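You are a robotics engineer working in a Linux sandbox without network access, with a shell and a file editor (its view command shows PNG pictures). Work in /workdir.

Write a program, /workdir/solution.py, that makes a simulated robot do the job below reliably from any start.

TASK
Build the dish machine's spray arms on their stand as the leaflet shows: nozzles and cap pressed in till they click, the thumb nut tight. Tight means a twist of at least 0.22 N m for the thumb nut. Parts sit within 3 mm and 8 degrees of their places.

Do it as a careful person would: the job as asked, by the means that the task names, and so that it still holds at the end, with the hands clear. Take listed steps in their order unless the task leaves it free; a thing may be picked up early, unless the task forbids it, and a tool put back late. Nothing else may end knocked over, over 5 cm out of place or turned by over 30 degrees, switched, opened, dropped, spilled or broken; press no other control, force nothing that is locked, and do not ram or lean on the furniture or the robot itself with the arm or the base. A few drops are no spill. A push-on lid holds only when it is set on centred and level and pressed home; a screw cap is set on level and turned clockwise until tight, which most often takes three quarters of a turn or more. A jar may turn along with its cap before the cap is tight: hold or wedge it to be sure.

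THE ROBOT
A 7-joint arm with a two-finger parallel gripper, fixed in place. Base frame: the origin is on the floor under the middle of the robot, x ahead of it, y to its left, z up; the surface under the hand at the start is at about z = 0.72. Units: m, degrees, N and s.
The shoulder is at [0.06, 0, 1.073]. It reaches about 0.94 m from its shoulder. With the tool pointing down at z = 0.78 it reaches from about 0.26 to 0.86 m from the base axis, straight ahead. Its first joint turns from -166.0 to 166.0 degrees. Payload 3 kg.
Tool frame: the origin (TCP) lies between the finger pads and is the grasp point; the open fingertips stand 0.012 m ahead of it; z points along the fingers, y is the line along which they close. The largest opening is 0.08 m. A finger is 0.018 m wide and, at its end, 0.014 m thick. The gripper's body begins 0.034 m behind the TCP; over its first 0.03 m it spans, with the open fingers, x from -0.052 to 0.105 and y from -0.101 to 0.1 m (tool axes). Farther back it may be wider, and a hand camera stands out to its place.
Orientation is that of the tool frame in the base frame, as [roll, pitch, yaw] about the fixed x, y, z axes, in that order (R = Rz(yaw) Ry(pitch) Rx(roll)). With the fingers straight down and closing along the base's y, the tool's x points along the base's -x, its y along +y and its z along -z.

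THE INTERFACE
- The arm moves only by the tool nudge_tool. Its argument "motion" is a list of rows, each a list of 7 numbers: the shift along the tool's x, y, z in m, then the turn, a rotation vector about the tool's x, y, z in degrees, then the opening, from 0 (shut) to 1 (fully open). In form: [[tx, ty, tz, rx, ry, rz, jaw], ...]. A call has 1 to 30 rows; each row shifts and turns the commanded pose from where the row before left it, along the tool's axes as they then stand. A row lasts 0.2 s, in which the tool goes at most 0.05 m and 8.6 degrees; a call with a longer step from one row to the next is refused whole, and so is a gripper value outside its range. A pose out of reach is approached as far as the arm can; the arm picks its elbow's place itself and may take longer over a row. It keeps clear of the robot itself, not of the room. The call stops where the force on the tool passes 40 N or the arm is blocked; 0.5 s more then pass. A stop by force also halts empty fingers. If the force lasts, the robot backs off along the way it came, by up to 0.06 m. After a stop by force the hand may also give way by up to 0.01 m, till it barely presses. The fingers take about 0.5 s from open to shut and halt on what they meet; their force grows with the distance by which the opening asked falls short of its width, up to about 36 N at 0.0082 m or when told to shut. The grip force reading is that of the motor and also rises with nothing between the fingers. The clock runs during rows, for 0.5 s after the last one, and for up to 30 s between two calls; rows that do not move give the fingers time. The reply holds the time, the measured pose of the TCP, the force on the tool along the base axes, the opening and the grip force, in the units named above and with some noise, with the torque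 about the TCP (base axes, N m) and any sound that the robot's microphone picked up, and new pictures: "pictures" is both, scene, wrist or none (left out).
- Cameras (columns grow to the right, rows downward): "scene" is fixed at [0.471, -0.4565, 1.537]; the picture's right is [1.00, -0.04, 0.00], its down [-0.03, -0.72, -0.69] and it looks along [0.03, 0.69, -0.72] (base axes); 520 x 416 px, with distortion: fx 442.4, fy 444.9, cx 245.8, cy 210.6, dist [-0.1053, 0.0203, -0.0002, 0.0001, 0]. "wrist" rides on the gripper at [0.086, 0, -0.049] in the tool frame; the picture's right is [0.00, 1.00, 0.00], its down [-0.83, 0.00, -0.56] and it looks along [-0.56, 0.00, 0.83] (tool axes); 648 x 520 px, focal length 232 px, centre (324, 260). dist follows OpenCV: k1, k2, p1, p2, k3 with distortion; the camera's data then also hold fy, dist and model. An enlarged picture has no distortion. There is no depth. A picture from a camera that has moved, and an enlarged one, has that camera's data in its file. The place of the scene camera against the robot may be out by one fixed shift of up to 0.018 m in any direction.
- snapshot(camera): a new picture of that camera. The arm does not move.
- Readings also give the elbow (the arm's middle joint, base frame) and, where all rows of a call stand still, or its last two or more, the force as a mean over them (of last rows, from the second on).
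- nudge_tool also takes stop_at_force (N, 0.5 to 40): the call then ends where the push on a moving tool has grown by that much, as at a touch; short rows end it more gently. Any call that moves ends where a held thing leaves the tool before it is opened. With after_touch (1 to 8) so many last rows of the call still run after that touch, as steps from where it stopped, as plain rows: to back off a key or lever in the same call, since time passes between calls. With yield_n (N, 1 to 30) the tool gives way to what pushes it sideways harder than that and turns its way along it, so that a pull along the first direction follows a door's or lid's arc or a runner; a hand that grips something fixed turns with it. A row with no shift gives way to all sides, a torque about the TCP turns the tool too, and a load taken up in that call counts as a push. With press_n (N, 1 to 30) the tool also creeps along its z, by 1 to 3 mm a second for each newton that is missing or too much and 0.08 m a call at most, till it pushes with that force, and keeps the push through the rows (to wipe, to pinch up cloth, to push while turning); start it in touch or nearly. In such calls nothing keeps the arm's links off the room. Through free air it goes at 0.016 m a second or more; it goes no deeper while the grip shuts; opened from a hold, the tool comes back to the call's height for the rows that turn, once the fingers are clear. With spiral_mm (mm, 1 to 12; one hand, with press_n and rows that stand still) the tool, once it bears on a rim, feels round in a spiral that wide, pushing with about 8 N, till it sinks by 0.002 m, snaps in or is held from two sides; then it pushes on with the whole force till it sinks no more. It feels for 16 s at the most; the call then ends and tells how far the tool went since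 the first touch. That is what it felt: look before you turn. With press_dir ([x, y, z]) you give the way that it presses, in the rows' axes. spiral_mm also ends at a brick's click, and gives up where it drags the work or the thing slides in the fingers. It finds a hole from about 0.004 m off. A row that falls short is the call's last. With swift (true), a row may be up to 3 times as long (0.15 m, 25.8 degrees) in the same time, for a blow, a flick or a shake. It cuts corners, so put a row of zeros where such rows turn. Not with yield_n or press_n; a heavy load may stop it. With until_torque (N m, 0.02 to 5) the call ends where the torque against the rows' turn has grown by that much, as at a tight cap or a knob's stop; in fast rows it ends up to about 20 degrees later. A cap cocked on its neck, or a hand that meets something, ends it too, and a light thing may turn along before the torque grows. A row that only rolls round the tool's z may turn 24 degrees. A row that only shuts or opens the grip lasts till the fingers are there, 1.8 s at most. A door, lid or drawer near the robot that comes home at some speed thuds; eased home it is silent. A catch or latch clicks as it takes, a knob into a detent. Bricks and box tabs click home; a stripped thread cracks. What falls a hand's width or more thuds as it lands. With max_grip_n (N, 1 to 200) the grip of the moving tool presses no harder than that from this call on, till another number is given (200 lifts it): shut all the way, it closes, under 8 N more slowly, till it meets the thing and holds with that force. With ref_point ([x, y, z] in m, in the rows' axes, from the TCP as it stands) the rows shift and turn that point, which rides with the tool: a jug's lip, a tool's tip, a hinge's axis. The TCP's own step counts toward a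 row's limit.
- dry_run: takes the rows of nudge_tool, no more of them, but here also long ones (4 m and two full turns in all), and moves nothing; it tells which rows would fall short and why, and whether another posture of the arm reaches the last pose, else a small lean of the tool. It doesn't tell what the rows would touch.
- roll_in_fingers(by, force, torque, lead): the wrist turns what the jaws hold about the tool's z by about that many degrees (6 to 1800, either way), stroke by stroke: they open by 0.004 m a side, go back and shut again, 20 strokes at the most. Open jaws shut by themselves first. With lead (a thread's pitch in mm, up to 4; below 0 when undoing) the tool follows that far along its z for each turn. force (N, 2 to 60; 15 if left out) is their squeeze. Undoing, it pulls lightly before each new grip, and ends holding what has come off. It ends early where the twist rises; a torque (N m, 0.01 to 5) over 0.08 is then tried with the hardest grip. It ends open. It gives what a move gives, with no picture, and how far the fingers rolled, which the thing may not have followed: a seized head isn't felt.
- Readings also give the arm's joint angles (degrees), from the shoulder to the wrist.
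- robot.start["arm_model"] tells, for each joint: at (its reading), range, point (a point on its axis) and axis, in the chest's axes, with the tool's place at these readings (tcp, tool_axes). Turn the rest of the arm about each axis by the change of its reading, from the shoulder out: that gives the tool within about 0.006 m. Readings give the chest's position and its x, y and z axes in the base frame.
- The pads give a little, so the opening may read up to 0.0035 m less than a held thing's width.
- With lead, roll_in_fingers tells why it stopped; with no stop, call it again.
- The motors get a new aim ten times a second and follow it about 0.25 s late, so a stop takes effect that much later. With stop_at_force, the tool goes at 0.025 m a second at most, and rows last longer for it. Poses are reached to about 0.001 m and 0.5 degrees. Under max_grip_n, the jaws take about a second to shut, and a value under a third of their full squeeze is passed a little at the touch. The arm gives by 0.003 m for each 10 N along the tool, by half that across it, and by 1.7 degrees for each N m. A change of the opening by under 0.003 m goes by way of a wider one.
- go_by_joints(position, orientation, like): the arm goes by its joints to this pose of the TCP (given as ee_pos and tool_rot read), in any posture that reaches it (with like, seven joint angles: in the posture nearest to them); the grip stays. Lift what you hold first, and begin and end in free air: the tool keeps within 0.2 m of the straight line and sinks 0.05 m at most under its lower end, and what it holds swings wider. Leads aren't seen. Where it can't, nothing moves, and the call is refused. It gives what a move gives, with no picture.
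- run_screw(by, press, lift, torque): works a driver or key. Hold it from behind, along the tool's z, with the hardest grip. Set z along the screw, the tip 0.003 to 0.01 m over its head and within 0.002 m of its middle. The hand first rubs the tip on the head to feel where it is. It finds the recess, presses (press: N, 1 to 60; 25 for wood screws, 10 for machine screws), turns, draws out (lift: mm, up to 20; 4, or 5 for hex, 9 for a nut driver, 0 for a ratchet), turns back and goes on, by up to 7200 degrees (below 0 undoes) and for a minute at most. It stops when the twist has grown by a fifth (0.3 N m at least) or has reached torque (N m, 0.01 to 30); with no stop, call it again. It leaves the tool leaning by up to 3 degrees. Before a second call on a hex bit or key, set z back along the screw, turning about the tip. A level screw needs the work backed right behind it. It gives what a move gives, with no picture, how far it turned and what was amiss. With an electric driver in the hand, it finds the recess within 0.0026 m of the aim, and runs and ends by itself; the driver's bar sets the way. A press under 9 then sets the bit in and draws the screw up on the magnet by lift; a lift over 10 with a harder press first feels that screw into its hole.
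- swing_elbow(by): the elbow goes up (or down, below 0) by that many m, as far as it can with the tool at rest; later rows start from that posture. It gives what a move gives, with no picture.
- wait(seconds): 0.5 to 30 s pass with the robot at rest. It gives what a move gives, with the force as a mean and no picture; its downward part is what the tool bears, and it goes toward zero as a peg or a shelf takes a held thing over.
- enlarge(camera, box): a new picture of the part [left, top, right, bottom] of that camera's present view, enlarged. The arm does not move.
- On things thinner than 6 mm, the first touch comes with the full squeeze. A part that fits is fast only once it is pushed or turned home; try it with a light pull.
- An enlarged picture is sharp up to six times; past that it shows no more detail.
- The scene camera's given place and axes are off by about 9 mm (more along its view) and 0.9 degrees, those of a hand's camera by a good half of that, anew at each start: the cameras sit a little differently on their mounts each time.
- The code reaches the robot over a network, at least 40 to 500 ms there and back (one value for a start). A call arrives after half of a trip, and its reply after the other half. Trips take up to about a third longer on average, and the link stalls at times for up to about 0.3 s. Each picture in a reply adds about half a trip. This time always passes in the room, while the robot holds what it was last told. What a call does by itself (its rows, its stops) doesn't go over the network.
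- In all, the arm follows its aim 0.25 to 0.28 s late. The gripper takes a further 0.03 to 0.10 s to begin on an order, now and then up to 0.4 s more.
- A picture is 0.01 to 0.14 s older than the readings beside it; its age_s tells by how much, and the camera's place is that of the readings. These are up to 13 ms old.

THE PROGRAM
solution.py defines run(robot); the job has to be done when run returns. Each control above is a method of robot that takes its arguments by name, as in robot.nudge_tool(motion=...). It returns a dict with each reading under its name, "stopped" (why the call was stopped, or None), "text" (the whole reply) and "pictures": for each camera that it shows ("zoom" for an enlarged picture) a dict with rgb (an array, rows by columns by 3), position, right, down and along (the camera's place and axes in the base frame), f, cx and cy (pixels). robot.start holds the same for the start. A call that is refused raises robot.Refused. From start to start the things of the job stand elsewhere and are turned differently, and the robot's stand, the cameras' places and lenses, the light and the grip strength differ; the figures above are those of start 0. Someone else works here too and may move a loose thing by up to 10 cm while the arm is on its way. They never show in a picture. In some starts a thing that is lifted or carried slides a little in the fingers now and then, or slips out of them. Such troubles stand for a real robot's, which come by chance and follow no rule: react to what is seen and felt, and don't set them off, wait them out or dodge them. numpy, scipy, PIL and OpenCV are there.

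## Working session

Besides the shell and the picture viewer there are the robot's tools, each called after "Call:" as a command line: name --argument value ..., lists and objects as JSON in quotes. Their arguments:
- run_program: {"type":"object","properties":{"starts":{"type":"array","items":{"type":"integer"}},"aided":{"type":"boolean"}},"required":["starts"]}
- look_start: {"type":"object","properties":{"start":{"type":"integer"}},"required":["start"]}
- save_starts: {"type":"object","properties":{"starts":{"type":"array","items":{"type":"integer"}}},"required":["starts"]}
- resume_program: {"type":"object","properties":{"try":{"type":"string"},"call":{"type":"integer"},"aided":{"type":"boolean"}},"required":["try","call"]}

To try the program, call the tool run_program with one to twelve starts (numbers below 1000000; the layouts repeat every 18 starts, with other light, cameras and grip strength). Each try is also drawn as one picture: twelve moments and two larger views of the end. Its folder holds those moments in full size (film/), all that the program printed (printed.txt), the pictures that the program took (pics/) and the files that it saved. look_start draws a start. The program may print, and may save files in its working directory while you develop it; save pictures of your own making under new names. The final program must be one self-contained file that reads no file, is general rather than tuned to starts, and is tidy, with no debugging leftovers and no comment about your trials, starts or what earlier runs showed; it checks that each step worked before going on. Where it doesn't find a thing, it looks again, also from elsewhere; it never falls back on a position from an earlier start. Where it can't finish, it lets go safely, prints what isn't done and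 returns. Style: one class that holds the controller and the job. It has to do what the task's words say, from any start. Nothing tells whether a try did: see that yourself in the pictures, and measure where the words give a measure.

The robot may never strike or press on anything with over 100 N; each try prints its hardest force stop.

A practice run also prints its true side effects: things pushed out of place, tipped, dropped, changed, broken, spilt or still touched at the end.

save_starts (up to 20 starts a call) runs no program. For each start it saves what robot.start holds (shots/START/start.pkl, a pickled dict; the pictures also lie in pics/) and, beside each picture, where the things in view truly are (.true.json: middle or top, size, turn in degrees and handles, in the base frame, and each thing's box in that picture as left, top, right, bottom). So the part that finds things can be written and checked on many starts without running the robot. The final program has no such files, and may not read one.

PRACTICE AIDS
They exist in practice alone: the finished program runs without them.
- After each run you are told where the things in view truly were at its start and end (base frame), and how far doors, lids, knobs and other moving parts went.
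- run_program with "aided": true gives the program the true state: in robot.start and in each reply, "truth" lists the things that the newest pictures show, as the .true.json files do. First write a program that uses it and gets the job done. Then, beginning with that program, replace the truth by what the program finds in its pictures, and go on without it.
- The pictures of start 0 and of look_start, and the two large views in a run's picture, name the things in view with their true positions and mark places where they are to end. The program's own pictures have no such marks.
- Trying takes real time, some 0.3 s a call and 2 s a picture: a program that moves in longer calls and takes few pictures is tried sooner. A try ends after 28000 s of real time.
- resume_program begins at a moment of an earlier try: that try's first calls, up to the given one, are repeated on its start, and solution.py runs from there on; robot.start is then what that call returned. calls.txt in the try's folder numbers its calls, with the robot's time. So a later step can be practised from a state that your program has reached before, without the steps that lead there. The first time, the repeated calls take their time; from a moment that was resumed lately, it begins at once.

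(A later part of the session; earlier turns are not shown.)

Call:
run_program --starts '[127,128,129,130,131,132,133,134]'

```text
start 127: the program ran to its end; ended at 705 s after 492 calls; force stops 0; side effects: none; picture: runs/046_start127/film.png
truly, at the start (base frame, m): spindle stand middle [0.452, 0.358, 0.785], turned -46.0 degrees; thrust ring middle [0.147, 0.389, 0.73], turned 171.0 degrees; square hub middle [0.202, 0.482, 0.763], turned 160.0 degrees; long wash arm middle [0.372, 0.222, 0.73], turned -41.0 degrees; square spacer middle [0.332, 0.612, 0.74], turned 152.0 degrees; short rinse arm middle [0.091, 0.538, 0.736], turned -131.0 degrees; bronze collar middle [0.203, 0.709, 0.73], turned 22.0 degrees; thumb nut middle [0.221, 0.566, 0.736], turned -76.0 degrees; spindle cap middle [0.044, 0.585, 0.729], turned 31.0 degrees; wash nozzle middle [0.432, 0.074, 0.732], turned -158.0 degrees; wash nozzle middle [0.637, 0.241, 0.732], turned 7.0 degrees; wash nozzle middle [0.766, 0.211, 0.732], turned 9.0 degrees; wash nozzle middle [0.505, 0.045, 0.732], turned 159.0 degrees; wash nozzle middle [0.509, -0.023, 0.732], turned -133.0 degrees; wash nozzle middle [0.743, 0.172, 0.732], turned -92.0 degrees; corner nozzle middle [0.587, 0.38, 0.732], turned 127.0 degrees
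truly, at the end (base frame, m): spindle stand middle [0.452, 0.358, 0.785], turned -46.0 degrees; thrust ring middle [0.452, 0.358, 0.74], turned 51.0 degrees; square hub middle [0.452, 0.358, 0.779], turned 132.0 degrees; long wash arm middle [0.452, 0.358, 0.765], turned -46.0 degrees; square spacer middle [0.452, 0.358, 0.787], turned 132.0 degrees; short rinse arm middle [0.452, 0.358, 0.806], turned -140.0 degrees; bronze collar middle [0.452, 0.358, 0.819], turned 44.0 degrees; thumb nut middle [0.452, 0.358, 0.832], turned 151.0 degrees; spindle cap middle [0.452, 0.358, 0.85], turned 11.0 degrees; wash nozzle middle [0.416, 0.396, 0.778], turned 7.0 degrees; wash nozzle middle [0.388, 0.424, 0.778], turned 32.0 degrees; wash nozzle middle [0.361, 0.452, 0.778], turned 79.0 degrees; wash nozzle middle [0.488, 0.321, 0.778], turned 80.0 degrees; wash nozzle middle [0.515, 0.293, 0.778], turned -51.0 degrees; wash nozzle middle [0.542, 0.265, 0.778], turned -54.0 degrees; corner nozzle middle [0.334, 0.48, 0.778], turned 177.0 degrees
The thumb nut is tightened with 0.45 N m.
The spray arms are built.

start 128: the program ran to its end; ended at 889 s after 509 calls; force stops 0; side effects: none; picture: runs/046_start128/film.png
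truly, at the start (base frame, m): spindle stand middle [0.405, 0.375, 0.785], turned -43.0 degrees; thrust ring middle [0.415, 0.605, 0.725], turned 102.0 degrees; square hub middle [0.202, 0.489, 0.763], turned -116.0 degrees; long wash arm middle [0.316, 0.27, 0.73], turned -46.0 degrees; square spacer middle [0.113, 0.515, 0.74], turned 89.0 degrees; short rinse arm middle [0.206, 0.748, 0.736], turned -44.0 degrees; bronze collar middle [0.136, 0.445, 0.733], turned -110.0 degrees; thumb nut middle [-0.007, 0.548, 0.732], turned -143.0 degrees; spindle cap middle [0.016, 0.649, 0.729], turned 151.0 degrees; wash nozzle middle [0.756, 0.019, 0.732], turned -95.0 degrees; wash nozzle middle [0.502, 0.182, 0.732], turned -24.0 degrees; wash nozzle middle [0.372, 0.103, 0.732], turned -57.0 degrees; wash nozzle middle [0.498, 0.011, 0.732], turned -111.0 degrees; wash nozzle middle [0.772, 0.174, 0.732], turned 92.0 degrees; wash nozzle middle [0.539, 0.223, 0.732], turned 128.0 degrees; corner nozzle middle [0.55, 0.494, 0.732], turned -160.0 degrees
truly, at the end (base frame, m): spindle stand middle [0.405, 0.375, 0.785], turned -43.0 degrees; long wash arm middle [0.405, 0.375, 0.765], turned -43.0 degrees; square spacer middle [0.405, 0.375, 0.787], turned 45.0 degrees; short rinse arm middle [0.405, 0.375, 0.806], turned -137.0 degrees; bronze collar middle [0.405, 0.375, 0.819], turned 176.0 degrees; thumb nut middle [0.405, 0.375, 0.832], turned 150.0 degrees; spindle cap middle [0.405, 0.375, 0.85], turned 134.0 degrees; wash nozzle middle [0.338, 0.437, 0.778], turned -2.0 degrees; wash nozzle middle [0.367, 0.41, 0.778], turned 134.0 degrees; wash nozzle middle [0.472, 0.313, 0.778], turned 1.0 degrees; wash nozzle middle [0.443, 0.339, 0.778], turned -85.0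 degrees; wash nozzle middle [0.5, 0.286, 0.778], turned 66.0 degrees; wash nozzle middle [0.31, 0.463, 0.778], turned -164.0 degrees; corner nozzle middle [0.281, 0.49, 0.778], turned -133.0 degrees; corner nozzle middle [0.529, 0.26, 0.778], turned 145.0 degrees; rinse nozzle middle [0.332, 0.306, 0.817], turned -2.0 degrees
The thumb nut is tightened with 0.47 N m.
The spray arms are built.

start 129: the program ran to its end; ended at 704 s after 506 calls; force stops 0; side effects: none; picture: runs/046_start129/film.png
truly, at the start (base frame, m): spindle stand middle [0.467, 0.468, 0.785], turned -43.0 degrees; thrust ring middle [0.303, 0.782, 0.725], turned 90.0 degrees; square hub middle [0.261, 0.57, 0.76], turned 140.0 degrees; long wash arm middle [0.322, 0.341, 0.73], turned -42.0 degrees; square spacer middle [0.184, 0.594, 0.74], turned -116.0 degrees; short rinse arm middle [0.054, 0.727, 0.734], turned 81.0 degrees; bronze collar middle [0.25, 0.313, 0.725], turned -73.0 degrees; thumb nut middle [0.296, 0.666, 0.736], turned -11.0 degrees; spindle cap middle [0.243, 0.699, 0.736], turned -127.0 degrees; wash nozzle middle [0.524, 0.09, 0.732], turned 76.0 degrees; wash nozzle middle [0.746, 0.047, 0.732], turned 24.0 degrees; wash nozzle middle [0.547, 0.271, 0.732], turned 135.0 degrees; wash nozzle middle [0.467, 0.295, 0.732], turned 33.0 degrees; wash nozzle middle [0.693, 0.379, 0.732], turned 137.0 degrees; wash nozzle middle [0.654, 0.432, 0.732], turned 142.0 degrees; corner nozzle middle [0.299, 0.252, 0.732], turned -115.0 degrees
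truly, at the end (base frame, m): spindle stand middle [0.467, 0.468, 0.785], turned -43.0 degrees; thrust ring middle [0.466, 0.468, 0.74], turned 2.0 degrees; square hub middle [0.466, 0.468, 0.779], turned 135.0 degrees; long wash arm middle [0.466, 0.468, 0.765], turned -43.0 degrees; square spacer middle [0.467, 0.468, 0.787], turned -134.0 degrees; short rinse arm middle [0.466, 0.468, 0.806], turned 44.0 degrees; bronze collar middle [0.467, 0.468, 0.819], turned -138.0 degrees; thumb nut middle [0.467, 0.468, 0.832], turned -116.0 degrees; spindle cap middle [0.467, 0.468, 0.85], turned 170.0 degrees; wash nozzle middle [0.533, 0.406, 0.778], turned 65.0 degrees; wash nozzle middle [0.371, 0.556, 0.778], turned 105.0 degrees; wash nozzle middle [0.562, 0.38, 0.778], turned 128.0 degrees; wash nozzle middle [0.504, 0.433, 0.778], turned -59.0 degrees; wash nozzle middle [0.428, 0.503, 0.778], turned 172.0 degrees; wash nozzle middle [0.399, 0.53, 0.778], turned -154.0 degrees; corner nozzle middle [0.59, 0.353, 0.778], turned 167.0 degrees
The thumb nut is tightened with 0.44 N m.
The spray arms are built.

start 130: the program ran to its end; ended at 825 s after 509 calls; force stops 0; side effects: none; picture: runs/046_start130/film.png
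truly, at the start (base frame, m): spindle stand middle [0.449, 0.464, 0.785], turned -45.0 degrees; thrust ring middle [0.238, 0.654, 0.733], turned 15.0 degrees; square hub middle [0.315, 0.712, 0.763], turned -51.0 degrees; long wash arm middle [0.305, 0.31, 0.73], turned -49.0 degrees; square spacer middle [0.094, 0.79, 0.732], turned 156.0 degrees; short rinse arm middle [0.175, 0.622, 0.736], turned -46.0 degrees; bronze collar middle [0.202, 0.776, 0.733], turned -142.0 degrees; thumb nut middle [0.104, 0.486, 0.728], turned 113.0 degrees; spindle cap middle [0.321, 0.619, 0.729], turned -110.0 degrees; wash nozzle middle [0.61, 0.429, 0.732], turned 82.0 degrees; wash nozzle middle [0.795, 0.227, 0.732], turned 21.0 degrees; wash nozzle middle [0.701, 0.337, 0.732], turned 65.0 degrees; wash nozzle middle [0.551, 0.066, 0.732], turned 73.0 degrees; wash nozzle middle [0.772, 0.296, 0.732], turned 26.0 degrees; wash nozzle middle [0.414, 0.29, 0.732], turned 40.0 degrees; corner nozzle middle [0.477, 0.08, 0.732], turned 156.0 degrees
truly, at the end (base frame, m): spindle stand middle [0.449, 0.464, 0.785], turned -45.0 degrees; long wash arm middle [0.449, 0.464, 0.765], turned -46.0 degrees; square spacer middle [0.449, 0.464, 0.787], turned 43.0 degrees; short rinse arm middle [0.449, 0.464, 0.806], turned -139.0 degrees; bronze collar middle [0.45, 0.464, 0.819], turned 108.0 degrees; thumb nut middle [0.449, 0.464, 0.832], turned -39.0 degrees; spindle cap middle [0.449, 0.464, 0.85], turned -145.0 degrees; wash nozzle middle [0.413, 0.501, 0.778], turned 130.0 degrees; wash nozzle middle [0.358, 0.557, 0.778], turned 89.0 degrees; wash nozzle middle [0.513, 0.399, 0.778], turned 38.0 degrees; wash nozzle middle [0.385, 0.529, 0.778], turned 173.0 degrees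; wash nozzle middle [0.54, 0.371, 0.778], turned 100.0 degrees; wash nozzle middle [0.485, 0.427, 0.778], turned -70.0 degrees; corner nozzle middle [0.567, 0.343, 0.778], turned 147.0 degrees; corner nozzle middle [0.331, 0.584, 0.778], turned 67.0 degrees; rinse nozzle middle [0.407, 0.428, 0.817], turned -112.0 degrees
The thumb nut is tightened with 0.45 N m.
The spray arms are built.

start 131: the program ran to its end; ended at 884 s after 509 calls; force stops 0; side effects: none; picture: runs/046_start131/film.png
truly, at the start (base frame, m): spindle stand middle [0.402, 0.399, 0.785], turned -44.0 degrees; thrust ring middle [0.276, 0.698, 0.733], turned 53.0 degrees; square hub middle [0.209, 0.618, 0.763], turned 175.0 degrees; long wash arm middle [0.284, 0.32, 0.73], turned -46.0 degrees; square spacer middle [0.443, 0.543, 0.732], turned 23.0 degrees; short rinse arm middle [-0.009, 0.697, 0.733], turned 5.0 degrees; bronze collar middle [0.131, 0.643, 0.733], turned -101.0 degrees; thumb nut middle [0.082, 0.446, 0.728], turned -142.0 degrees; spindle cap middle [0.176, 0.761, 0.736], turned -91.0 degrees; wash nozzle middle [0.288, 0.222, 0.732], turned 143.0 degrees; wash nozzle middle [0.452, 0.089, 0.732], turned -154.0 degrees; wash nozzle middle [0.596, -0.038, 0.732], turned 167.0 degrees; wash nozzle middle [0.678, 0.038, 0.732], turned 144.0 degrees; wash nozzle middle [0.42, 0.143, 0.732], turned 165.0 degrees; wash nozzle middle [0.731, 0.283, 0.732], turned 111.0 degrees; corner nozzle middle [0.598, 0.39, 0.732], turned -67.0 degrees
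truly, at the end (base frame, m): spindle stand middle [0.402, 0.399, 0.785], turned -44.0 degrees; thrust ring middle [0.402, 0.399, 0.74], turned 66.0 degrees; square hub middle [0.402, 0.399, 0.779], turned 134.0 degrees; long wash arm middle [0.402, 0.399, 0.765], turned -44.0 degrees; square spacer middle [0.402, 0.399, 0.787], turned 44.0 degrees; short rinse arm middle [0.402, 0.399, 0.806], turned -138.0 degrees; bronze collar middle [0.402, 0.399, 0.819], turned -176.0 degrees; thumb nut middle [0.402, 0.399, 0.832], turned 120.0 degrees; spindle cap middle [0.402, 0.399, 0.85], turned -44.0 degrees; wash nozzle middle [0.365, 0.435, 0.778], turned -63.0 degrees; wash nozzle middle [0.467, 0.335, 0.778], turned -92.0 degrees; wash nozzle middle [0.309, 0.489, 0.778], turned -53.0 degrees; wash nozzle middle [0.337, 0.462, 0.778], turned 134.0 degrees; wash nozzle middle [0.439, 0.362, 0.778], turned 139.0 degrees; wash nozzle middle [0.495, 0.308, 0.778], turned 90.0 degrees; corner nozzle middle [0.523, 0.281, 0.778], turned -66.0 degrees
The thumb nut is tightened with 0.42 N m.
The spray arms are built.

start 132: the program ran to its end; ended at 1076 s after 574 calls; force stops 0; side effects: none; picture: runs/046_start132/film.png
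truly, at the start (base frame, m): spindle stand middle [0.398, -0.285, 0.785], turned -122.0 degrees; thrust ring middle [0.606, 0.126, 0.725], turned 149.0 degrees; square hub middle [0.353, -0.045, 0.755], turned 163.0 degrees; long wash arm middle [0.282, -0.217, 0.73], turned -135.0 degrees; square spacer middle [0.588, -0.022, 0.74], turned 166.0 degrees; short rinse arm middle [0.758, -0.181, 0.733], turned 49.0 degrees; bronze collar middle [0.666, -0.07, 0.733], turned -147.0 degrees; thumb nut middle [0.831, -0.009, 0.728], turned -174.0 degrees; spindle cap middle [0.67, -0.18, 0.736], turned -151.0 degrees; wash nozzle middle [0.18, -0.525, 0.739], turned 161.0 degrees; wash nozzle middle [-0.016, -0.43, 0.732], turned -73.0 degrees; wash nozzle middle [0.212, -0.667, 0.732], turned 41.0 degrees; wash nozzle middle [0.191, -0.235, 0.732], turned -44.0 degrees; wash nozzle middle [0.108, -0.313, 0.732], turned -42.0 degrees; wash nozzle middle [0.287, -0.471, 0.732], turned 51.0 degrees; corner nozzle middle [0.388, -0.481, 0.732], turned -146.0 degrees
truly, at the end (base frame, m): spindle stand middle [0.397, -0.285, 0.785], turned -122.0 degrees; thrust ring middle [0.398, -0.285, 0.74], turned 148.0 degrees; square hub middle [0.397, -0.285, 0.779], turned 147.0 degrees; long wash arm middle [0.397, -0.285, 0.765], turned -122.0 degrees; square spacer middle [0.397, -0.285, 0.787], turned 146.0 degrees; short rinse arm middle [0.397, -0.285, 0.806], turned -35.0 degrees; bronze collar middle [0.397, -0.285, 0.819], turned -143.0 degrees; thumb nut middle [0.397, -0.285, 0.832], turned 161.0 degrees; spindle cap middle [0.397, -0.285, 0.85], turned 134.0 degrees; wash nozzle middle [0.327, -0.395, 0.778], turned -154.0 degrees; wash nozzle middle [0.446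, -0.208, 0.778], turned -18.0 degrees; wash nozzle middle [0.369, -0.329, 0.778], turned 54.0 degrees; wash nozzle middle [0.467, -0.175, 0.778], turned -68.0 degrees; wash nozzle middle [0.425, -0.241, 0.778], turned 162.0 degrees; wash nozzle middle [0.348, -0.362, 0.778], turned 53.0 degrees; corner nozzle middle [0.487, -0.142, 0.778], turned 73.0 degrees
The thumb nut is tightened with 0.52 N m.
The spray arms are built.

start 133: the program ran to its end; ended at 809 s after 512 calls; force stops 1, the hardest at 40 N; side effects: none; picture: runs/046_start133/film.png
truly, at the start (base frame, m): spindle stand middle [0.402, 0.345, 0.785], turned -45.0 degrees; thrust ring middle [-0.028, 0.479, 0.725], turned 52.0 degrees; square hub middle [0.473, 0.502, 0.755], turned -21.0 degrees; long wash arm middle [0.279, 0.233, 0.73], turned -46.0 degrees; square spacer middle [0.121, 0.434, 0.74], turned 1.0 degrees; short rinse arm middle [0.07, 0.637, 0.735], turned 38.0 degrees; bronze collar middle [0.269, 0.527, 0.733], turned 63.0 degrees; thumb nut middle [0.308, 0.577, 0.736], turned 145.0 degrees; spindle cap middle [0.095, 0.326, 0.729], turned 67.0 degrees; wash nozzle middle [0.172, 0.246, 0.732], turned 20.0 degrees; wash nozzle middle [0.423, 0.164, 0.732], turned -110.0 degrees; wash nozzle middle [0.784, 0.105, 0.732], turned -171.0 degrees; wash nozzle middle [0.73, 0.172, 0.732], turned -146.0 degrees; wash nozzle middle [0.676, 0.017, 0.732], turned -116.0 degrees; wash nozzle middle [0.52, 0.175, 0.732], turned 121.0 degrees; corner nozzle middle [0.503, 0.438, 0.732], turned 21.0 degrees
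truly, at the end (base frame, m): spindle stand middle [0.402, 0.345, 0.785], turned -45.0 degrees; thrust ring middle [0.402, 0.345, 0.74], turned -70.0 degrees; square hub middle [0.401, 0.345, 0.779], turned -47.0 degrees; long wash arm middle [0.401, 0.345, 0.765], turned -45.0 degrees; square spacer middle [0.401, 0.345, 0.787], turned -47.0 degrees; short rinse arm middle [0.401, 0.345, 0.806], turned 41.0 degrees; bronze collar middle [0.401, 0.345, 0.819], turned 13.0 degrees; thumb nut middle [0.402, 0.345, 0.832], turned 66.0 degrees; spindle cap middle [0.402, 0.345, 0.85], turned -16.0 degrees; wash nozzle middle [0.493, 0.253, 0.778], turned -58.0 degrees; wash nozzle middle [0.365, 0.382, 0.778], turned -50.0 degrees; wash nozzle middle [0.465, 0.28, 0.778], turned -87.0 degrees; wash nozzle middle [0.337, 0.409, 0.778], turned -113.0 degrees; wash nozzle middle [0.438, 0.308, 0.778], turned 80.0 degrees; wash nozzle middle [0.31, 0.437, 0.778], turned 130.0 degrees; corner nozzle middle [0.282, 0.465, 0.778], turned 29.0 degrees
The thumb nut is tightened with 0.37 N m.
The spray arms are built.

start 134: the program ran to its end; ended at 832 s after 503 calls; force stops 0; side effects: none; picture: runs/046_start134/film.png
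truly, at the start (base frame, m): spindle stand middle [0.458, 0.005, 0.785], turned -90.0 degrees; thrust ring middle [0.249, 0.298, 0.725], turned -173.0 degrees; square hub middle [0.275, 0.399, 0.758], turned -71.0 degrees; long wash arm middle [0.301, 0.026, 0.73], turned -90.0 degrees; square spacer middle [0.527, 0.348, 0.74], turned 46.0 degrees; short rinse arm middle [0.444, 0.425, 0.736], turned -1.0 degrees; bronze collar middle [0.593, 0.339, 0.732], turned -64.0 degrees; thumb nut middle [0.412, 0.266, 0.736], turned -88.0 degrees; spindle cap middle [0.622, 0.198, 0.729], turned -27.0 degrees; wash nozzle middle [0.558, -0.304, 0.732], turned 87.0 degrees; wash nozzle middle [0.547, -0.418, 0.732], turned 143.0 degrees; wash nozzle middle [0.359, -0.175, 0.732], turned 116.0 degrees; wash nozzle middle [0.469, -0.46, 0.732], turned -147.0 degrees; wash nozzle middle [0.256, -0.199, 0.732], turned -136.0 degrees; wash nozzle middle [0.567, -0.249, 0.732], turned -52.0 degrees; corner nozzle middle [0.299, -0.227, 0.732], turned 104.0 degrees
truly, at the end (base frame, m): spindle stand middle [0.458, 0.005, 0.785], turned -90.0 degrees; long wash arm middle [0.458, 0.005, 0.765], turned -90.0 degrees; square spacer middle [0.458, 0.005, 0.787], turned -3.0 degrees; short rinse arm middle [0.458, 0.005, 0.806], turned -4.0 degrees; bronze collar middle [0.458, 0.005, 0.819], turned -173.0 degrees; thumb nut middle [0.458, 0.005, 0.832], turned -160.0 degrees; spindle cap middle [0.458, 0.005, 0.85], turned -97.0 degrees; wash nozzle middle [0.459, 0.096, 0.778], turned 158.0 degrees; wash nozzle middle [0.458, -0.086, 0.778], turned 158.0 degrees; wash nozzle middle [0.458, 0.057, 0.778], turned -169.0 degrees; wash nozzle middle [0.459, 0.135, 0.778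], turned -5.0 degrees; wash nozzle middle [0.458, -0.125, 0.778], turned -142.0 degrees; wash nozzle middle [0.458, -0.047, 0.778], turned -137.0 degrees; corner nozzle middle [0.457, -0.164, 0.778], turned 147.0 degrees; corner nozzle middle [0.459, 0.174, 0.778], turned 4.0 degrees; rinse nozzle middle [0.403, 0.009, 0.817], turned -84.0 degrees
The thumb nut is tightened with 0.45 N m.
The spray arms are built.
```

View /workdir/runs/046_start133/film.png

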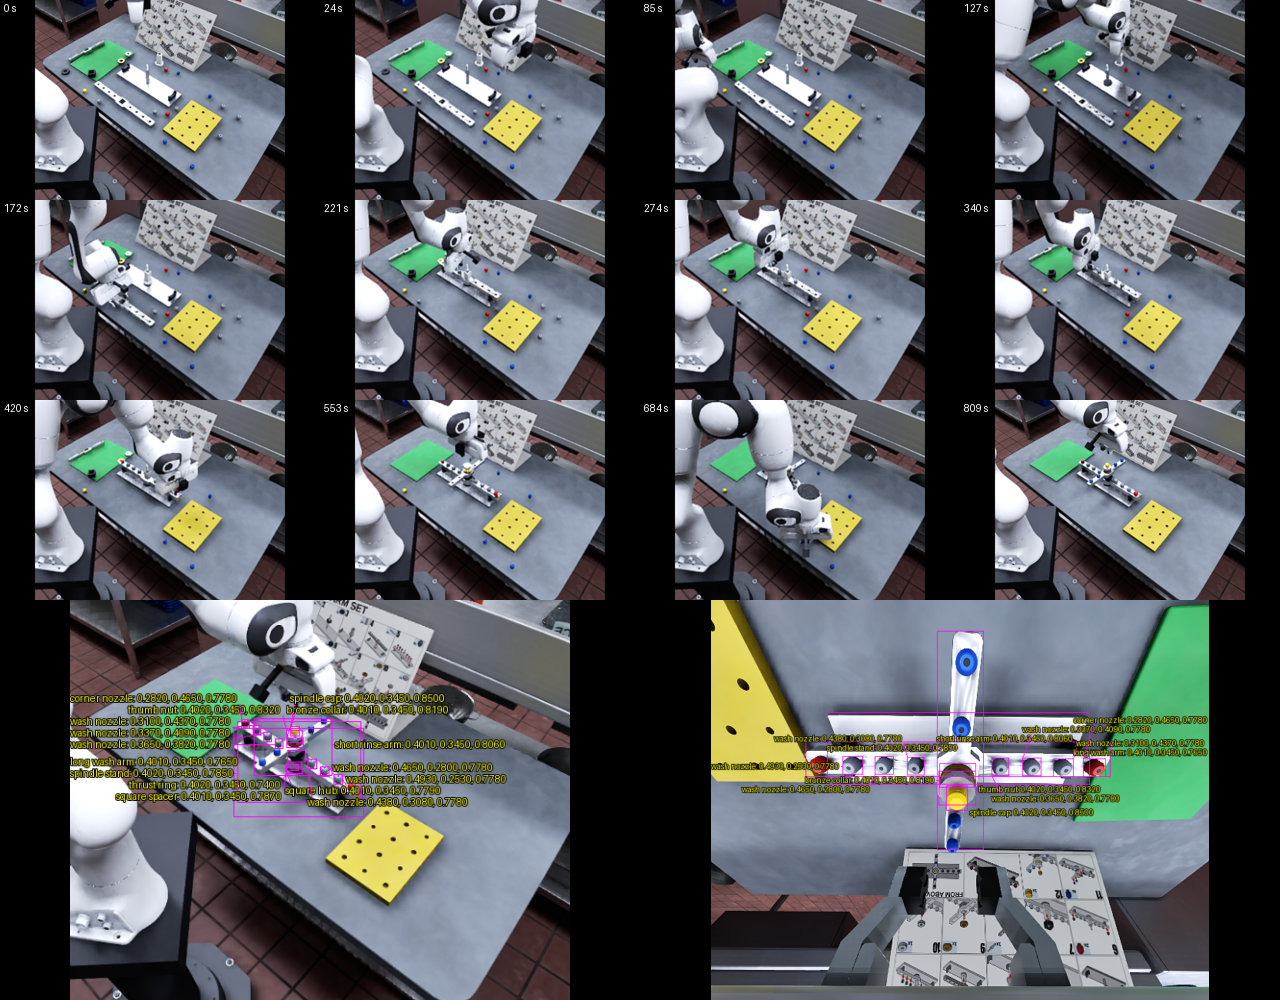

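```bash
cd /workdir && ls runs/046_start133 runs/046_start133/film; ls runs/046_start133/pics | tail -5; ls runs/046_start133/pics | wc -l; grep -vE "^[0-9]+ [0-9.]+ s (nudge_tool|enlarge|go_by_joints|snapshot)$" runs/046_start133/calls.txt | head
```

```text
runs/046_start133:
calls.txt
film
film.png
pics
printed.txt
solution.py

runs/046_start133/film:
00_0s.png
01_24s.png
02_85s.png
03_127s.png
04_172s.png
05_221s.png
06_274s.png
07_340s.png
08_420s.png
09_553s.png
10_684s.png
11_809s.png
547_zoom.png
548_zoom.json
548_zoom.png
556_zoom.json
556_zoom.png
212
```

```bash
cd /workdir && for d in runs/046_*; do echo $d $(grep snapshot $d/calls.txt | awk '{printf "%s(%.0f) ",$1,$2}'); done; ls runs/046_start133/pics | head -30 | tr '\n' ' '
```

```text
runs/046_start127 1(0) 4(5) 9(8) 15(12) 21(17)
runs/046_start128 1(0) 4(4) 9(9) 15(14) 21(19)
runs/046_start129 1(0) 4(5) 9(8) 15(12) 21(17)
runs/046_start130 1(0) 4(5) 9(10) 15(14) 21(19)
runs/046_start131 1(0) 4(6) 9(12) 15(18) 21(25)
runs/046_start132 1(0) 4(6) 9(12) 15(19) 21(25) 45(109) 50(116) 257(516) 262(522) 357(694) 362(701) 395(759) 400(765)
runs/046_start133 1(0) 4(4) 9(8) 15(13) 21(18)
runs/046_start134 1(0) 4(4) 9(9) 15(14) 21(20)
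000_scene.json 000_scene.png 000_wrist.json 000_wrist.png 001_wrist.json 001_wrist.png 004_wrist.json 004_wrist.png 005_zoom.json 005_zoom.png 006_zoom.json 006_zoom.png 010_wrist.json 010_wrist.png 011_zoom.json 011_zoom.png 012_zoom.json 012_zoom.png 013_zoom.json 013_zoom.png 017_wrist.json 017_wrist.png 018_zoom.json 018_zoom.png 019_zoom.json 019_zoom.png 020_zoom.json 020_zoom.png 024_wrist.json 024_wrist.png 
```

Call:
run_program --starts '[135,136,137,139,140,141,142,143]'

```text
start 135: the program ran to its end; ended at 850 s after 517 calls; force stops 0; side effects: none; picture: runs/047_start135/film.png
truly, at the start (base frame, m): spindle stand middle [0.408, 0.274, 0.785], turned -50.0 degrees; thrust ring middle [0.119, 0.474, 0.733], turned 74.0 degrees; square hub middle [0.032, 0.421, 0.755], turned -67.0 degrees; long wash arm middle [0.295, 0.169, 0.73], turned -43.0 degrees; square spacer middle [0.245, 0.408, 0.737], turned -119.0 degrees; short rinse arm middle [0.078, 0.658, 0.732], turned -101.0 degrees; bronze collar middle [0.29, 0.617, 0.733], turned 93.0 degrees; thumb nut middle [0.385, 0.514, 0.728], turned 111.0 degrees; spindle cap middle [0.289, 0.522, 0.736], turned 30.0 degrees; wash nozzle middle [0.535, 0.124, 0.729], turned 47.0 degrees; wash nozzle middle [0.787, 0.103, 0.732], turned -156.0 degrees; wash nozzle middle [0.636, -0.117, 0.732], turned -75.0 degrees; wash nozzle middle [0.48, 0.454, 0.732], turned -128.0 degrees; wash nozzle middle [0.698, -0.031, 0.732], turned -1.0 degrees; wash nozzle middle [0.593, 0.299, 0.732], turned -114.0 degrees; corner nozzle middle [0.461, -0.007, 0.732], turned 10.0 degrees
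truly, at the end (base frame, m): spindle stand middle [0.408, 0.274, 0.785], turned -50.0 degrees; thrust ring middle [0.409, 0.274, 0.74], turned 77.0 degrees; square hub middle [0.408, 0.274, 0.779], turned -142.0 degrees; long wash arm middle [0.408, 0.274, 0.765], turned -50.0 degrees; square spacer middle [0.409, 0.274, 0.787], turned -142.0 degrees; short rinse arm middle [0.408, 0.274, 0.806], turned -144.0 degrees; bronze collar middle [0.409, 0.274, 0.819], turned -1.0 degrees; thumb nut middle [0.408, 0.274, 0.832], turned 28.0 degrees; spindle cap middle [0.408, 0.274, 0.85], turned -26.0 degrees; wash nozzle middle [0.492, 0.174, 0.778], turned 130.0 degrees; wash nozzle middle [0.325, 0.373, 0.778], turned -31.0 degrees; wash nozzle middle [0.375, 0.313, 0.778], turned 35.0 degrees; wash nozzle middle [0.35, 0.343, 0.778], turned -81.0 degrees; wash nozzle middle [0.467, 0.204, 0.778], turned 9.0 degrees; wash nozzle middle [0.442, 0.234, 0.778], turned 174.0 degrees; corner nozzle middle [0.517, 0.144, 0.778], turned 2.0 degrees
The thumb nut is tightened with 0.40 N m.
The spray arms are built.

start 136: the program ran to its end; ended at 931 s after 545 calls; force stops 0; side effects: none; picture: runs/047_start136/film.png
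truly, at the start (base frame, m): spindle stand middle [0.469, -0.067, 0.785], turned -84.0 degrees; thrust ring middle [0.497, 0.19, 0.733], turned 3.0 degrees; square hub middle [0.428, 0.206, 0.763], turned 81.0 degrees; long wash arm middle [0.308, -0.04, 0.73], turned -90.0 degrees; square spacer middle [0.547, 0.281, 0.74], turned -32.0 degrees; short rinse arm middle [0.475, 0.445, 0.728], turned -168.0 degrees; bronze collar middle [0.571, 0.184, 0.73], turned -43.0 degrees; thumb nut middle [0.292, 0.36, 0.736], turned 171.0 degrees; spindle cap middle [0.34, 0.362, 0.736], turned 56.0 degrees; wash nozzle middle [0.58, -0.356, 0.732], turned -70.0 degrees; wash nozzle middle [0.47, -0.452, 0.732], turned -120.0 degrees; wash nozzle middle [0.284, -0.309, 0.732], turned 147.0 degrees; wash nozzle middle [0.359, -0.216, 0.732], turned -115.0 degrees; wash nozzle middle [0.291, -0.411, 0.732], turned -176.0 degrees; wash nozzle middle [0.35, -0.533, 0.732], turned -103.0 degrees; corner nozzle middle [0.408, -0.472, 0.732], turned -155.0 degrees
truly, at the end (base frame, m): spindle stand middle [0.469, -0.067, 0.785], turned -84.0 degrees; thrust ring middle [0.468, -0.067, 0.74], turned -29.0 degrees; square hub middle [0.469, -0.067, 0.779], turned 4.0 degrees; long wash arm middle [0.469, -0.067, 0.765], turned -85.0 degrees; square spacer middle [0.469, -0.067, 0.787], turned -86.0 degrees; short rinse arm middle [0.469, -0.067, 0.806], turned -178.0 degrees; bronze collar middle [0.468, -0.067, 0.819], turned -12.0 degrees; thumb nut middle [0.469, -0.067, 0.832], turned 17.0 degrees; spindle cap middle [0.469, -0.067, 0.85], turned -10.0 degrees; wash nozzle middle [0.464, -0.015, 0.778], turned 101.0 degrees; wash nozzle middle [0.46, 0.024, 0.778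], turned -110.0 degrees; wash nozzle middle [0.478, -0.157, 0.778], turned -170.0 degrees; wash nozzle middle [0.474, -0.119, 0.778], turned 119.0 degrees; wash nozzle middle [0.481, -0.196, 0.778], turned 35.0 degrees; wash nozzle middle [0.456, 0.063, 0.778], turned 10.0 degrees; corner nozzle middle [0.485, -0.235, 0.778], turned -156.0 degrees
The thumb nut is tightened with 0.46 N m.
The spray arms are built.

start 137: the program ran to its end; ended at 757 s after 496 calls; force stops 0; side effects: none; picture: runs/047_start137/film.png
truly, at the start (base frame, m): spindle stand middle [0.533, 0.334, 0.785], turned -44.0 degrees; thrust ring middle [0.366, 0.554, 0.733], turned -52.0 degrees; square hub middle [0.447, 0.613, 0.759], turned -115.0 degrees; long wash arm middle [0.437, 0.24, 0.73], turned -45.0 degrees; square spacer middle [0.361, 0.701, 0.736], turned -51.0 degrees; short rinse arm middle [0.145, 0.576, 0.735], turned -141.0 degrees; bronze collar middle [0.276, 0.486, 0.733], turned 49.0 degrees; thumb nut middle [0.517, 0.527, 0.728], turned -55.0 degrees; spindle cap middle [0.293, 0.588, 0.736], turned 170.0 degrees; wash nozzle middle [0.542, 0.045, 0.732], turned 144.0 degrees; wash nozzle middle [0.516, 0.085, 0.732], turned -148.0 degrees; wash nozzle middle [0.92, 0.079, 0.732], turned 34.0 degrees; wash nozzle middle [0.674, 0.339, 0.732], turned -94.0 degrees; wash nozzle middle [0.855, 0.03, 0.732], turned 1.0 degrees; wash nozzle middle [0.408, 0.19, 0.732], turned 172.0 degrees; corner nozzle middle [0.66, 0.182, 0.732], turned 124.0 degrees
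truly, at the end (base frame, m): spindle stand middle [0.533, 0.334, 0.785], turned -44.0 degrees; long wash arm middle [0.532, 0.334, 0.765], turned -45.0 degrees; square spacer middle [0.532, 0.334, 0.787], turned -137.0 degrees; short rinse arm middle [0.532, 0.334, 0.806], turned -138.0 degrees; bronze collar middle [0.532, 0.334, 0.819], turned 42.0 degrees; thumb nut middle [0.533, 0.334, 0.832], turned -180.0 degrees; spindle cap middle [0.533, 0.334, 0.85], turned 99.0 degrees; wash nozzle middle [0.468, 0.398, 0.778], turned 163.0 degrees; wash nozzle middle [0.495, 0.37, 0.778], turned 9.0 degrees; wash nozzle middle [0.44, 0.425, 0.778], turned -26.0 degrees; wash nozzle middle [0.569, 0.298, 0.778], turned -136.0 degrees; wash nozzle middle [0.625, 0.243, 0.778], turned -3.0 degrees; wash nozzle middle [0.597, 0.27, 0.778], turned -154.0 degrees; corner nozzle middle [0.653, 0.215, 0.778], turned 122.0 degrees; corner nozzle middle [0.412, 0.453, 0.778], turned 3.0 degrees; rinse nozzle middle [0.457, 0.268, 0.817], turned -124.0 degrees
The thumb nut is tightened with 0.44 N m.
The spray arms are built.

start 139: the program ran to its end; ended at 731 s after 505 calls; force stops 0; side effects: none; picture: runs/047_start139/film.png
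truly, at the start (base frame, m): spindle stand middle [0.478, -0.09, 0.785], turned -90.0 degrees; thrust ring middle [0.601, -0.004, 0.725], turned -131.0 degrees; square hub middle [0.478, 0.287, 0.763], turned 133.0 degrees; long wash arm middle [0.313, -0.097, 0.73], turned -90.0 degrees; square spacer middle [0.579, 0.265, 0.74], turned 48.0 degrees; short rinse arm middle [0.463, 0.376, 0.735], turned -177.0 degrees; bronze collar middle [0.246, 0.125, 0.725], turned -168.0 degrees; thumb nut middle [0.463, 0.119, 0.728], turned -27.0 degrees; spindle cap middle [0.277, 0.39, 0.729], turned 84.0 degrees; wash nozzle middle [0.274, -0.433, 0.732], turned 7.0 degrees; wash nozzle middle [0.401, -0.223, 0.732], turned -153.0 degrees; wash nozzle middle [0.24, -0.065, 0.732], turned -156.0 degrees; wash nozzle middle [0.617, -0.273, 0.732], turned 10.0 degrees; wash nozzle middle [0.443, -0.575, 0.732], turned -112.0 degrees; wash nozzle middle [0.607, -0.469, 0.732], turned 148.0 degrees; corner nozzle middle [0.585, -0.227, 0.732], turned 2.0 degrees
truly, at the end (base frame, m): spindle stand middle [0.478, -0.09, 0.785], turned -90.0 degrees; thrust ring middle [0.478, -0.09, 0.74], turned -119.0 degrees; square hub middle [0.478, -0.09, 0.779], turned 88.0 degrees; long wash arm middle [0.478, -0.09, 0.765], turned -90.0 degrees; square spacer middle [0.478, -0.09, 0.787], turned -2.0 degrees; short rinse arm middle [0.478, -0.09, 0.806], turned 176.0 degrees; bronze collar middle [0.478, -0.091, 0.819], turned 143.0 degrees; thumb nut middle [0.478, -0.09, 0.832], turned -129.0 degrees; spindle cap middle [0.478, -0.09, 0.85], turned 92.0 degrees; wash nozzle middle [0.478, -0.181, 0.778], turned 23.0 degrees; wash nozzle middle [0.478, -0.142, 0.778], turned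 161.0 degrees; wash nozzle middle [0.478, 0.04, 0.778], turned -96.0 degrees; wash nozzle middle [0.478, 0.001, 0.778], turned -112.0 degrees; wash nozzle middle [0.478, -0.22, 0.778], turned 145.0 degrees; corner nozzle middle [0.478, -0.259, 0.778], turned 22.0 degrees; corner nozzle middle [0.478, 0.079, 0.778], turned -99.0 degrees
The thumb nut is tightened with 0.44 N m.
The spray arms are built.

start 140: the program ran to its end; ended at 888 s after 556 calls; force stops 0; side effects: none; picture: runs/047_start140/film.png
truly, at the start (base frame, m): spindle stand middle [0.515, 0.428, 0.785], turned -48.0 degrees; thrust ring middle [0.222, 0.542, 0.733], turned 132.0 degrees; square hub middle [0.119, 0.518, 0.755], turned -23.0 degrees; long wash arm middle [0.393, 0.322, 0.73], turned -49.0 degrees; square spacer middle [0.385, 0.703, 0.74], turned -133.0 degrees; short rinse arm middle [0.17, 0.751, 0.734], turned 22.0 degrees; bronze collar middle [0.305, 0.586, 0.733], turned 43.0 degrees; thumb nut middle [0.158, 0.602, 0.736], turned 77.0 degrees; spindle cap middle [0.521, 0.629, 0.729], turned 107.0 degrees; wash nozzle middle [0.828, 0.279, 0.732], turned -123.0 degrees; wash nozzle middle [0.769, 0.35, 0.729], turned -69.0 degrees; wash nozzle middle [0.761, 0.072, 0.732], turned -102.0 degrees; wash nozzle middle [0.372, 0.248, 0.732], turned -125.0 degrees; wash nozzle middle [0.796, 0.365, 0.732], turned 3.0 degrees; wash nozzle middle [0.676, 0.434, 0.732], turned 158.0 degrees; corner nozzle middle [0.588, 0.048, 0.729], turned -37.0 degrees
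truly, at the end (base frame, m): spindle stand middle [0.515, 0.428, 0.785], turned -48.0 degrees; long wash arm middle [0.515, 0.427, 0.765], turned -48.0 degrees; square spacer middle [0.515, 0.427, 0.787], turned -141.0 degrees; short rinse arm middle [0.515, 0.427, 0.806], turned 38.0 degrees; bronze collar middle [0.515, 0.428, 0.819], turned -15.0 degrees; thumb nut middle [0.515, 0.428, 0.832], turned -63.0 degrees; spindle cap middle [0.515, 0.428, 0.85], turned 138.0 degrees; wash nozzle middle [0.454, 0.495, 0.778], turned -139.0 degrees; wash nozzle middle [0.428, 0.524, 0.778], turned -3.0 degrees; wash nozzle middle [0.48, 0.466, 0.778], turned 25.0 degrees; wash nozzle middle [0.576, 0.36, 0.778], turned -178.0 degrees; wash nozzle middle [0.603, 0.331, 0.778], turned 61.0 degrees; wash nozzle middle [0.55, 0.389, 0.778], turned 98.0 degrees; corner nozzle middle [0.629, 0.302, 0.778], turned -77.0 degrees; corner nozzle middle [0.402, 0.553, 0.778], turned 13.0 degrees; rinse nozzle middle [0.437, 0.365, 0.817], turned 122.0 degrees
The thumb nut is tightened with 0.49 N m.
The spray arms are built.

start 141: the program ran to its end; ended at 904 s after 525 calls; force stops 0; side effects: none; picture: runs/047_start141/film.png
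truly, at the start (base frame, m): spindle stand middle [0.363, 0.348, 0.785], turned -45.0 degrees; thrust ring middle [0.025, 0.417, 0.729], turned 132.0 degrees; square hub middle [0.124, 0.5, 0.763], turned 74.0 degrees; long wash arm middle [0.246, 0.26, 0.73], turned -45.0 degrees; square spacer middle [0.071, 0.55, 0.74], turned 150.0 degrees; short rinse arm middle [-0.008, 0.605, 0.736], turned 41.0 degrees; bronze collar middle [0.007, 0.518, 0.733], turned -52.0 degrees; thumb nut middle [0.219, 0.637, 0.736], turned 128.0 degrees; spindle cap middle [-0.001, 0.763, 0.729], turned 135.0 degrees; wash nozzle middle [0.637, 0.023, 0.732], turned 174.0 degrees; wash nozzle middle [0.417, 0.196, 0.729], turned 27.0 degrees; wash nozzle middle [0.549, 0.327, 0.732], turned 148.0 degrees; wash nozzle middle [0.398, 0.191, 0.732], turned 161.0 degrees; wash nozzle middle [0.488, -0.017, 0.732], turned -49.0 degrees; wash nozzle middle [0.306, 0.131, 0.732], turned -53.0 degrees; corner nozzle middle [0.344, 0.07, 0.732], turned -43.0 degrees
truly, at the end (base frame, m): spindle stand middle [0.363, 0.348, 0.785], turned -45.0 degrees; thrust ring middle [0.363, 0.348, 0.74], turned -1.0 degrees; long wash arm middle [0.363, 0.347, 0.765], turned -45.0 degrees; square spacer middle [0.363, 0.348, 0.787], turned 133.0 degrees; short rinse arm middle [0.363, 0.347, 0.806], turned 41.0 degrees; bronze collar middle [0.363, 0.348, 0.819], turned -146.0 degrees; thumb nut middle [0.363, 0.348, 0.832], turned 61.0 degrees; spindle cap middle [0.363, 0.348, 0.85], turned 71.0 degrees; wash nozzle middle [0.298, 0.411, 0.778], turned -68.0 degrees; wash nozzle middle [0.455, 0.256, 0.778], turned -152.0 degrees; wash nozzle middle [0.4, 0.311, 0.778], turned 32.0 degrees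; wash nozzle middle [0.326, 0.384, 0.778], turned -154.0 degrees; wash nozzle middle [0.427, 0.283, 0.778], turned -15.0 degrees; wash nozzle middle [0.27, 0.439, 0.778], turned 4.0 degrees; corner nozzle middle [0.483, 0.228, 0.778], turned -60.0 degrees; corner nozzle middle [0.243, 0.466, 0.778], turned -32.0 degrees
The thumb nut is tightened with 0.47 N m.
The spray arms are built.

start 142: the program ran to its end; ended at 738 s after 493 calls; force stops 0; side effects: none; picture: runs/047_start142/film.png
truly, at the start (base frame, m): spindle stand middle [0.403, 0.447, 0.785], turned -43.0 degrees; thrust ring middle [0.105, 0.6, 0.733], turned -104.0 degrees; square hub middle [0.063, 0.47, 0.759], turned -91.0 degrees; long wash arm middle [0.283, 0.312, 0.73], turned -45.0 degrees; square spacer middle [0.231, 0.666, 0.74], turned 8.0 degrees; short rinse arm middle [0.081, 0.68, 0.736], turned 45.0 degrees; bronze collar middle [-0.016, 0.528, 0.725], turned -14.0 degrees; thumb nut middle [0.438, 0.556, 0.728], turned -150.0 degrees; spindle cap middle [0.181, 0.833, 0.729], turned -158.0 degrees; wash nozzle middle [0.327, 0.194, 0.732], turned 145.0 degrees; wash nozzle middle [0.513, 0.01, 0.732], turned -58.0 degrees; wash nozzle middle [0.382, 0.142, 0.732], turned -142.0 degrees; wash nozzle middle [0.6, 0.349, 0.732], turned 144.0 degrees; wash nozzle middle [0.67, 0.032, 0.732], turned 86.0 degrees; wash nozzle middle [0.448, 0.236, 0.732], turned -84.0 degrees; corner nozzle middle [0.694, 0.248, 0.732], turned 21.0 degrees
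truly, at the end (base frame, m): spindle stand middle [0.403, 0.447, 0.785], turned -43.0 degrees; thrust ring middle [0.403, 0.446, 0.74], turned -98.0 degrees; square hub middle [0.404, 0.446, 0.779], turned 135.0 degrees; long wash arm middle [0.404, 0.446, 0.765], turned -44.0 degrees; square spacer middle [0.404, 0.446, 0.787], turned -45.0 degrees; short rinse arm middle [0.404, 0.446, 0.806], turned 44.0 degrees; bronze collar middle [0.403, 0.447, 0.819], turned -23.0 degrees; thumb nut middle [0.403, 0.447, 0.832], turned -179.0 degrees; spindle cap middle [0.403, 0.447, 0.85], turned 175.0 degrees; wash nozzle middle [0.47, 0.383, 0.778], turned -178.0 degrees; wash nozzle middle [0.498, 0.356, 0.778], turned -14.0 degrees; wash nozzle middle [0.338, 0.509, 0.778], turned -85.0 degrees; wash nozzle middle [0.441, 0.41, 0.778], turned 70.0 degrees; wash nozzle middle [0.309, 0.536, 0.778], turned 170.0 degrees; wash nozzle middle [0.366, 0.482, 0.778], turned -6.0 degrees; corner nozzle middle [0.526, 0.329, 0.778], turned 57.0 degrees
The thumb nut is tightened with 0.45 N m.
The spray arms are built.

start 143: the program ran to its end; ended at 804 s after 480 calls; force stops 0; side effects: none; picture: runs/047_start143/film.png
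truly, at the start (base frame, m): spindle stand middle [0.601, 0.067, 0.785], turned -84.0 degrees; thrust ring middle [0.368, 0.474, 0.725], turned -77.0 degrees; square hub middle [0.56, 0.394, 0.763], turned -148.0 degrees; long wash arm middle [0.408, 0.06, 0.73], turned -90.0 degrees; square spacer middle [0.535, 0.587, 0.732], turned 62.0 degrees; short rinse arm middle [0.566, 0.47, 0.736], turned -5.0 degrees; bronze collar middle [0.361, 0.324, 0.725], turned 109.0 degrees; thumb nut middle [0.442, 0.323, 0.736], turned 112.0 degrees; spindle cap middle [0.674, 0.404, 0.736], turned 81.0 degrees; wash nozzle middle [0.358, 0.157, 0.732], turned -14.0 degrees; wash nozzle middle [0.47, -0.379, 0.732], turned -150.0 degrees; wash nozzle middle [0.469, -0.064, 0.732], turned 160.0 degrees; wash nozzle middle [0.746, -0.058, 0.732], turned -134.0 degrees; wash nozzle middle [0.357, -0.087, 0.732], turned 48.0 degrees; wash nozzle middle [0.547, -0.396, 0.732], turned 98.0 degrees; corner nozzle middle [0.711, -0.386, 0.732], turned -143.0 degrees
truly, at the end (base frame, m): spindle stand middle [0.601, 0.067, 0.785], turned -84.0 degrees; long wash arm middle [0.601, 0.066, 0.765], turned -84.0 degrees; square spacer middle [0.601, 0.066, 0.787], turned 5.0 degrees; short rinse arm middle [0.601, 0.067, 0.806], turned 3.0 degrees; bronze collar middle [0.601, 0.067, 0.819], turned 23.0 degrees; thumb nut middle [0.601, 0.067, 0.832], turned 26.0 degrees; spindle cap middle [0.601, 0.067, 0.85], turned 62.0 degrees; wash nozzle middle [0.61, -0.024, 0.778], turned -42.0 degrees; wash nozzle middle [0.588, 0.196, 0.778], turned -122.0 degrees; wash nozzle middle [0.596, 0.118, 0.778], turned -88.0 degrees; wash nozzle middle [0.606, 0.015, 0.778], turned 141.0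 degrees; wash nozzle middle [0.613, -0.063, 0.778], turned 17.0 degrees; wash nozzle middle [0.592, 0.157, 0.778], turned -176.0 degrees; corner nozzle middle [0.584, 0.235, 0.778], turned 174.0 degrees; corner nozzle middle [0.617, -0.102, 0.778], turned -132.0 degrees; rinse nozzle middle [0.501, 0.061, 0.817], turned 151.0 degrees
The thumb nut is tightened with 0.45 N m.
The spray arms are built.
```

```bash
cd /workdir && for d in runs/047_*; do echo $d $(grep snapshot $d/calls.txt | awk '{printf "%s(%.0f) ",$1,$2}'); done; python3 - <<'E'
import glob,cv2,numpy as np
for r in ('046','047'):
    ims=[]
    for d in sorted(glob.glob(f'runs/{r}_*')):
        im=cv2.imread(d+'/film.png')[600:1000,710:1210].copy(); cv2.putText(im,d[-3:],(5,25),0,0.9,(0,0,255),2); ims.append(im)
    ims.append(0*ims[0])
    cv2.imwrite(f'tmp/end{r}.png',np.vstack([np.hstack(ims[i:i+3]) for i in (0,3,6)]))
E
```

```text
runs/047_start135 1(0) 4(5) 7(10) 12(14) 18(19) 24(24)
runs/047_start136 1(0) 4(6) 9(11) 15(17) 21(22) 197(357) 202(362) 207(383) 212(388)
runs/047_start137 1(0) 4(5) 9(9) 15(14) 21(20)
runs/047_start139 1(0) 4(4) 9(8) 15(12) 21(16)
runs/047_start140 1(0) 4(4) 9(7) 15(11) 21(15)
runs/047_start141 1(0) 4(5) 9(10) 15(16) 21(21)
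runs/047_start142 1(0) 4(4) 9(8) 15(11) 21(16)
runs/047_start143 1(0) 4(4) 9(9) 15(14) 21(21)
```

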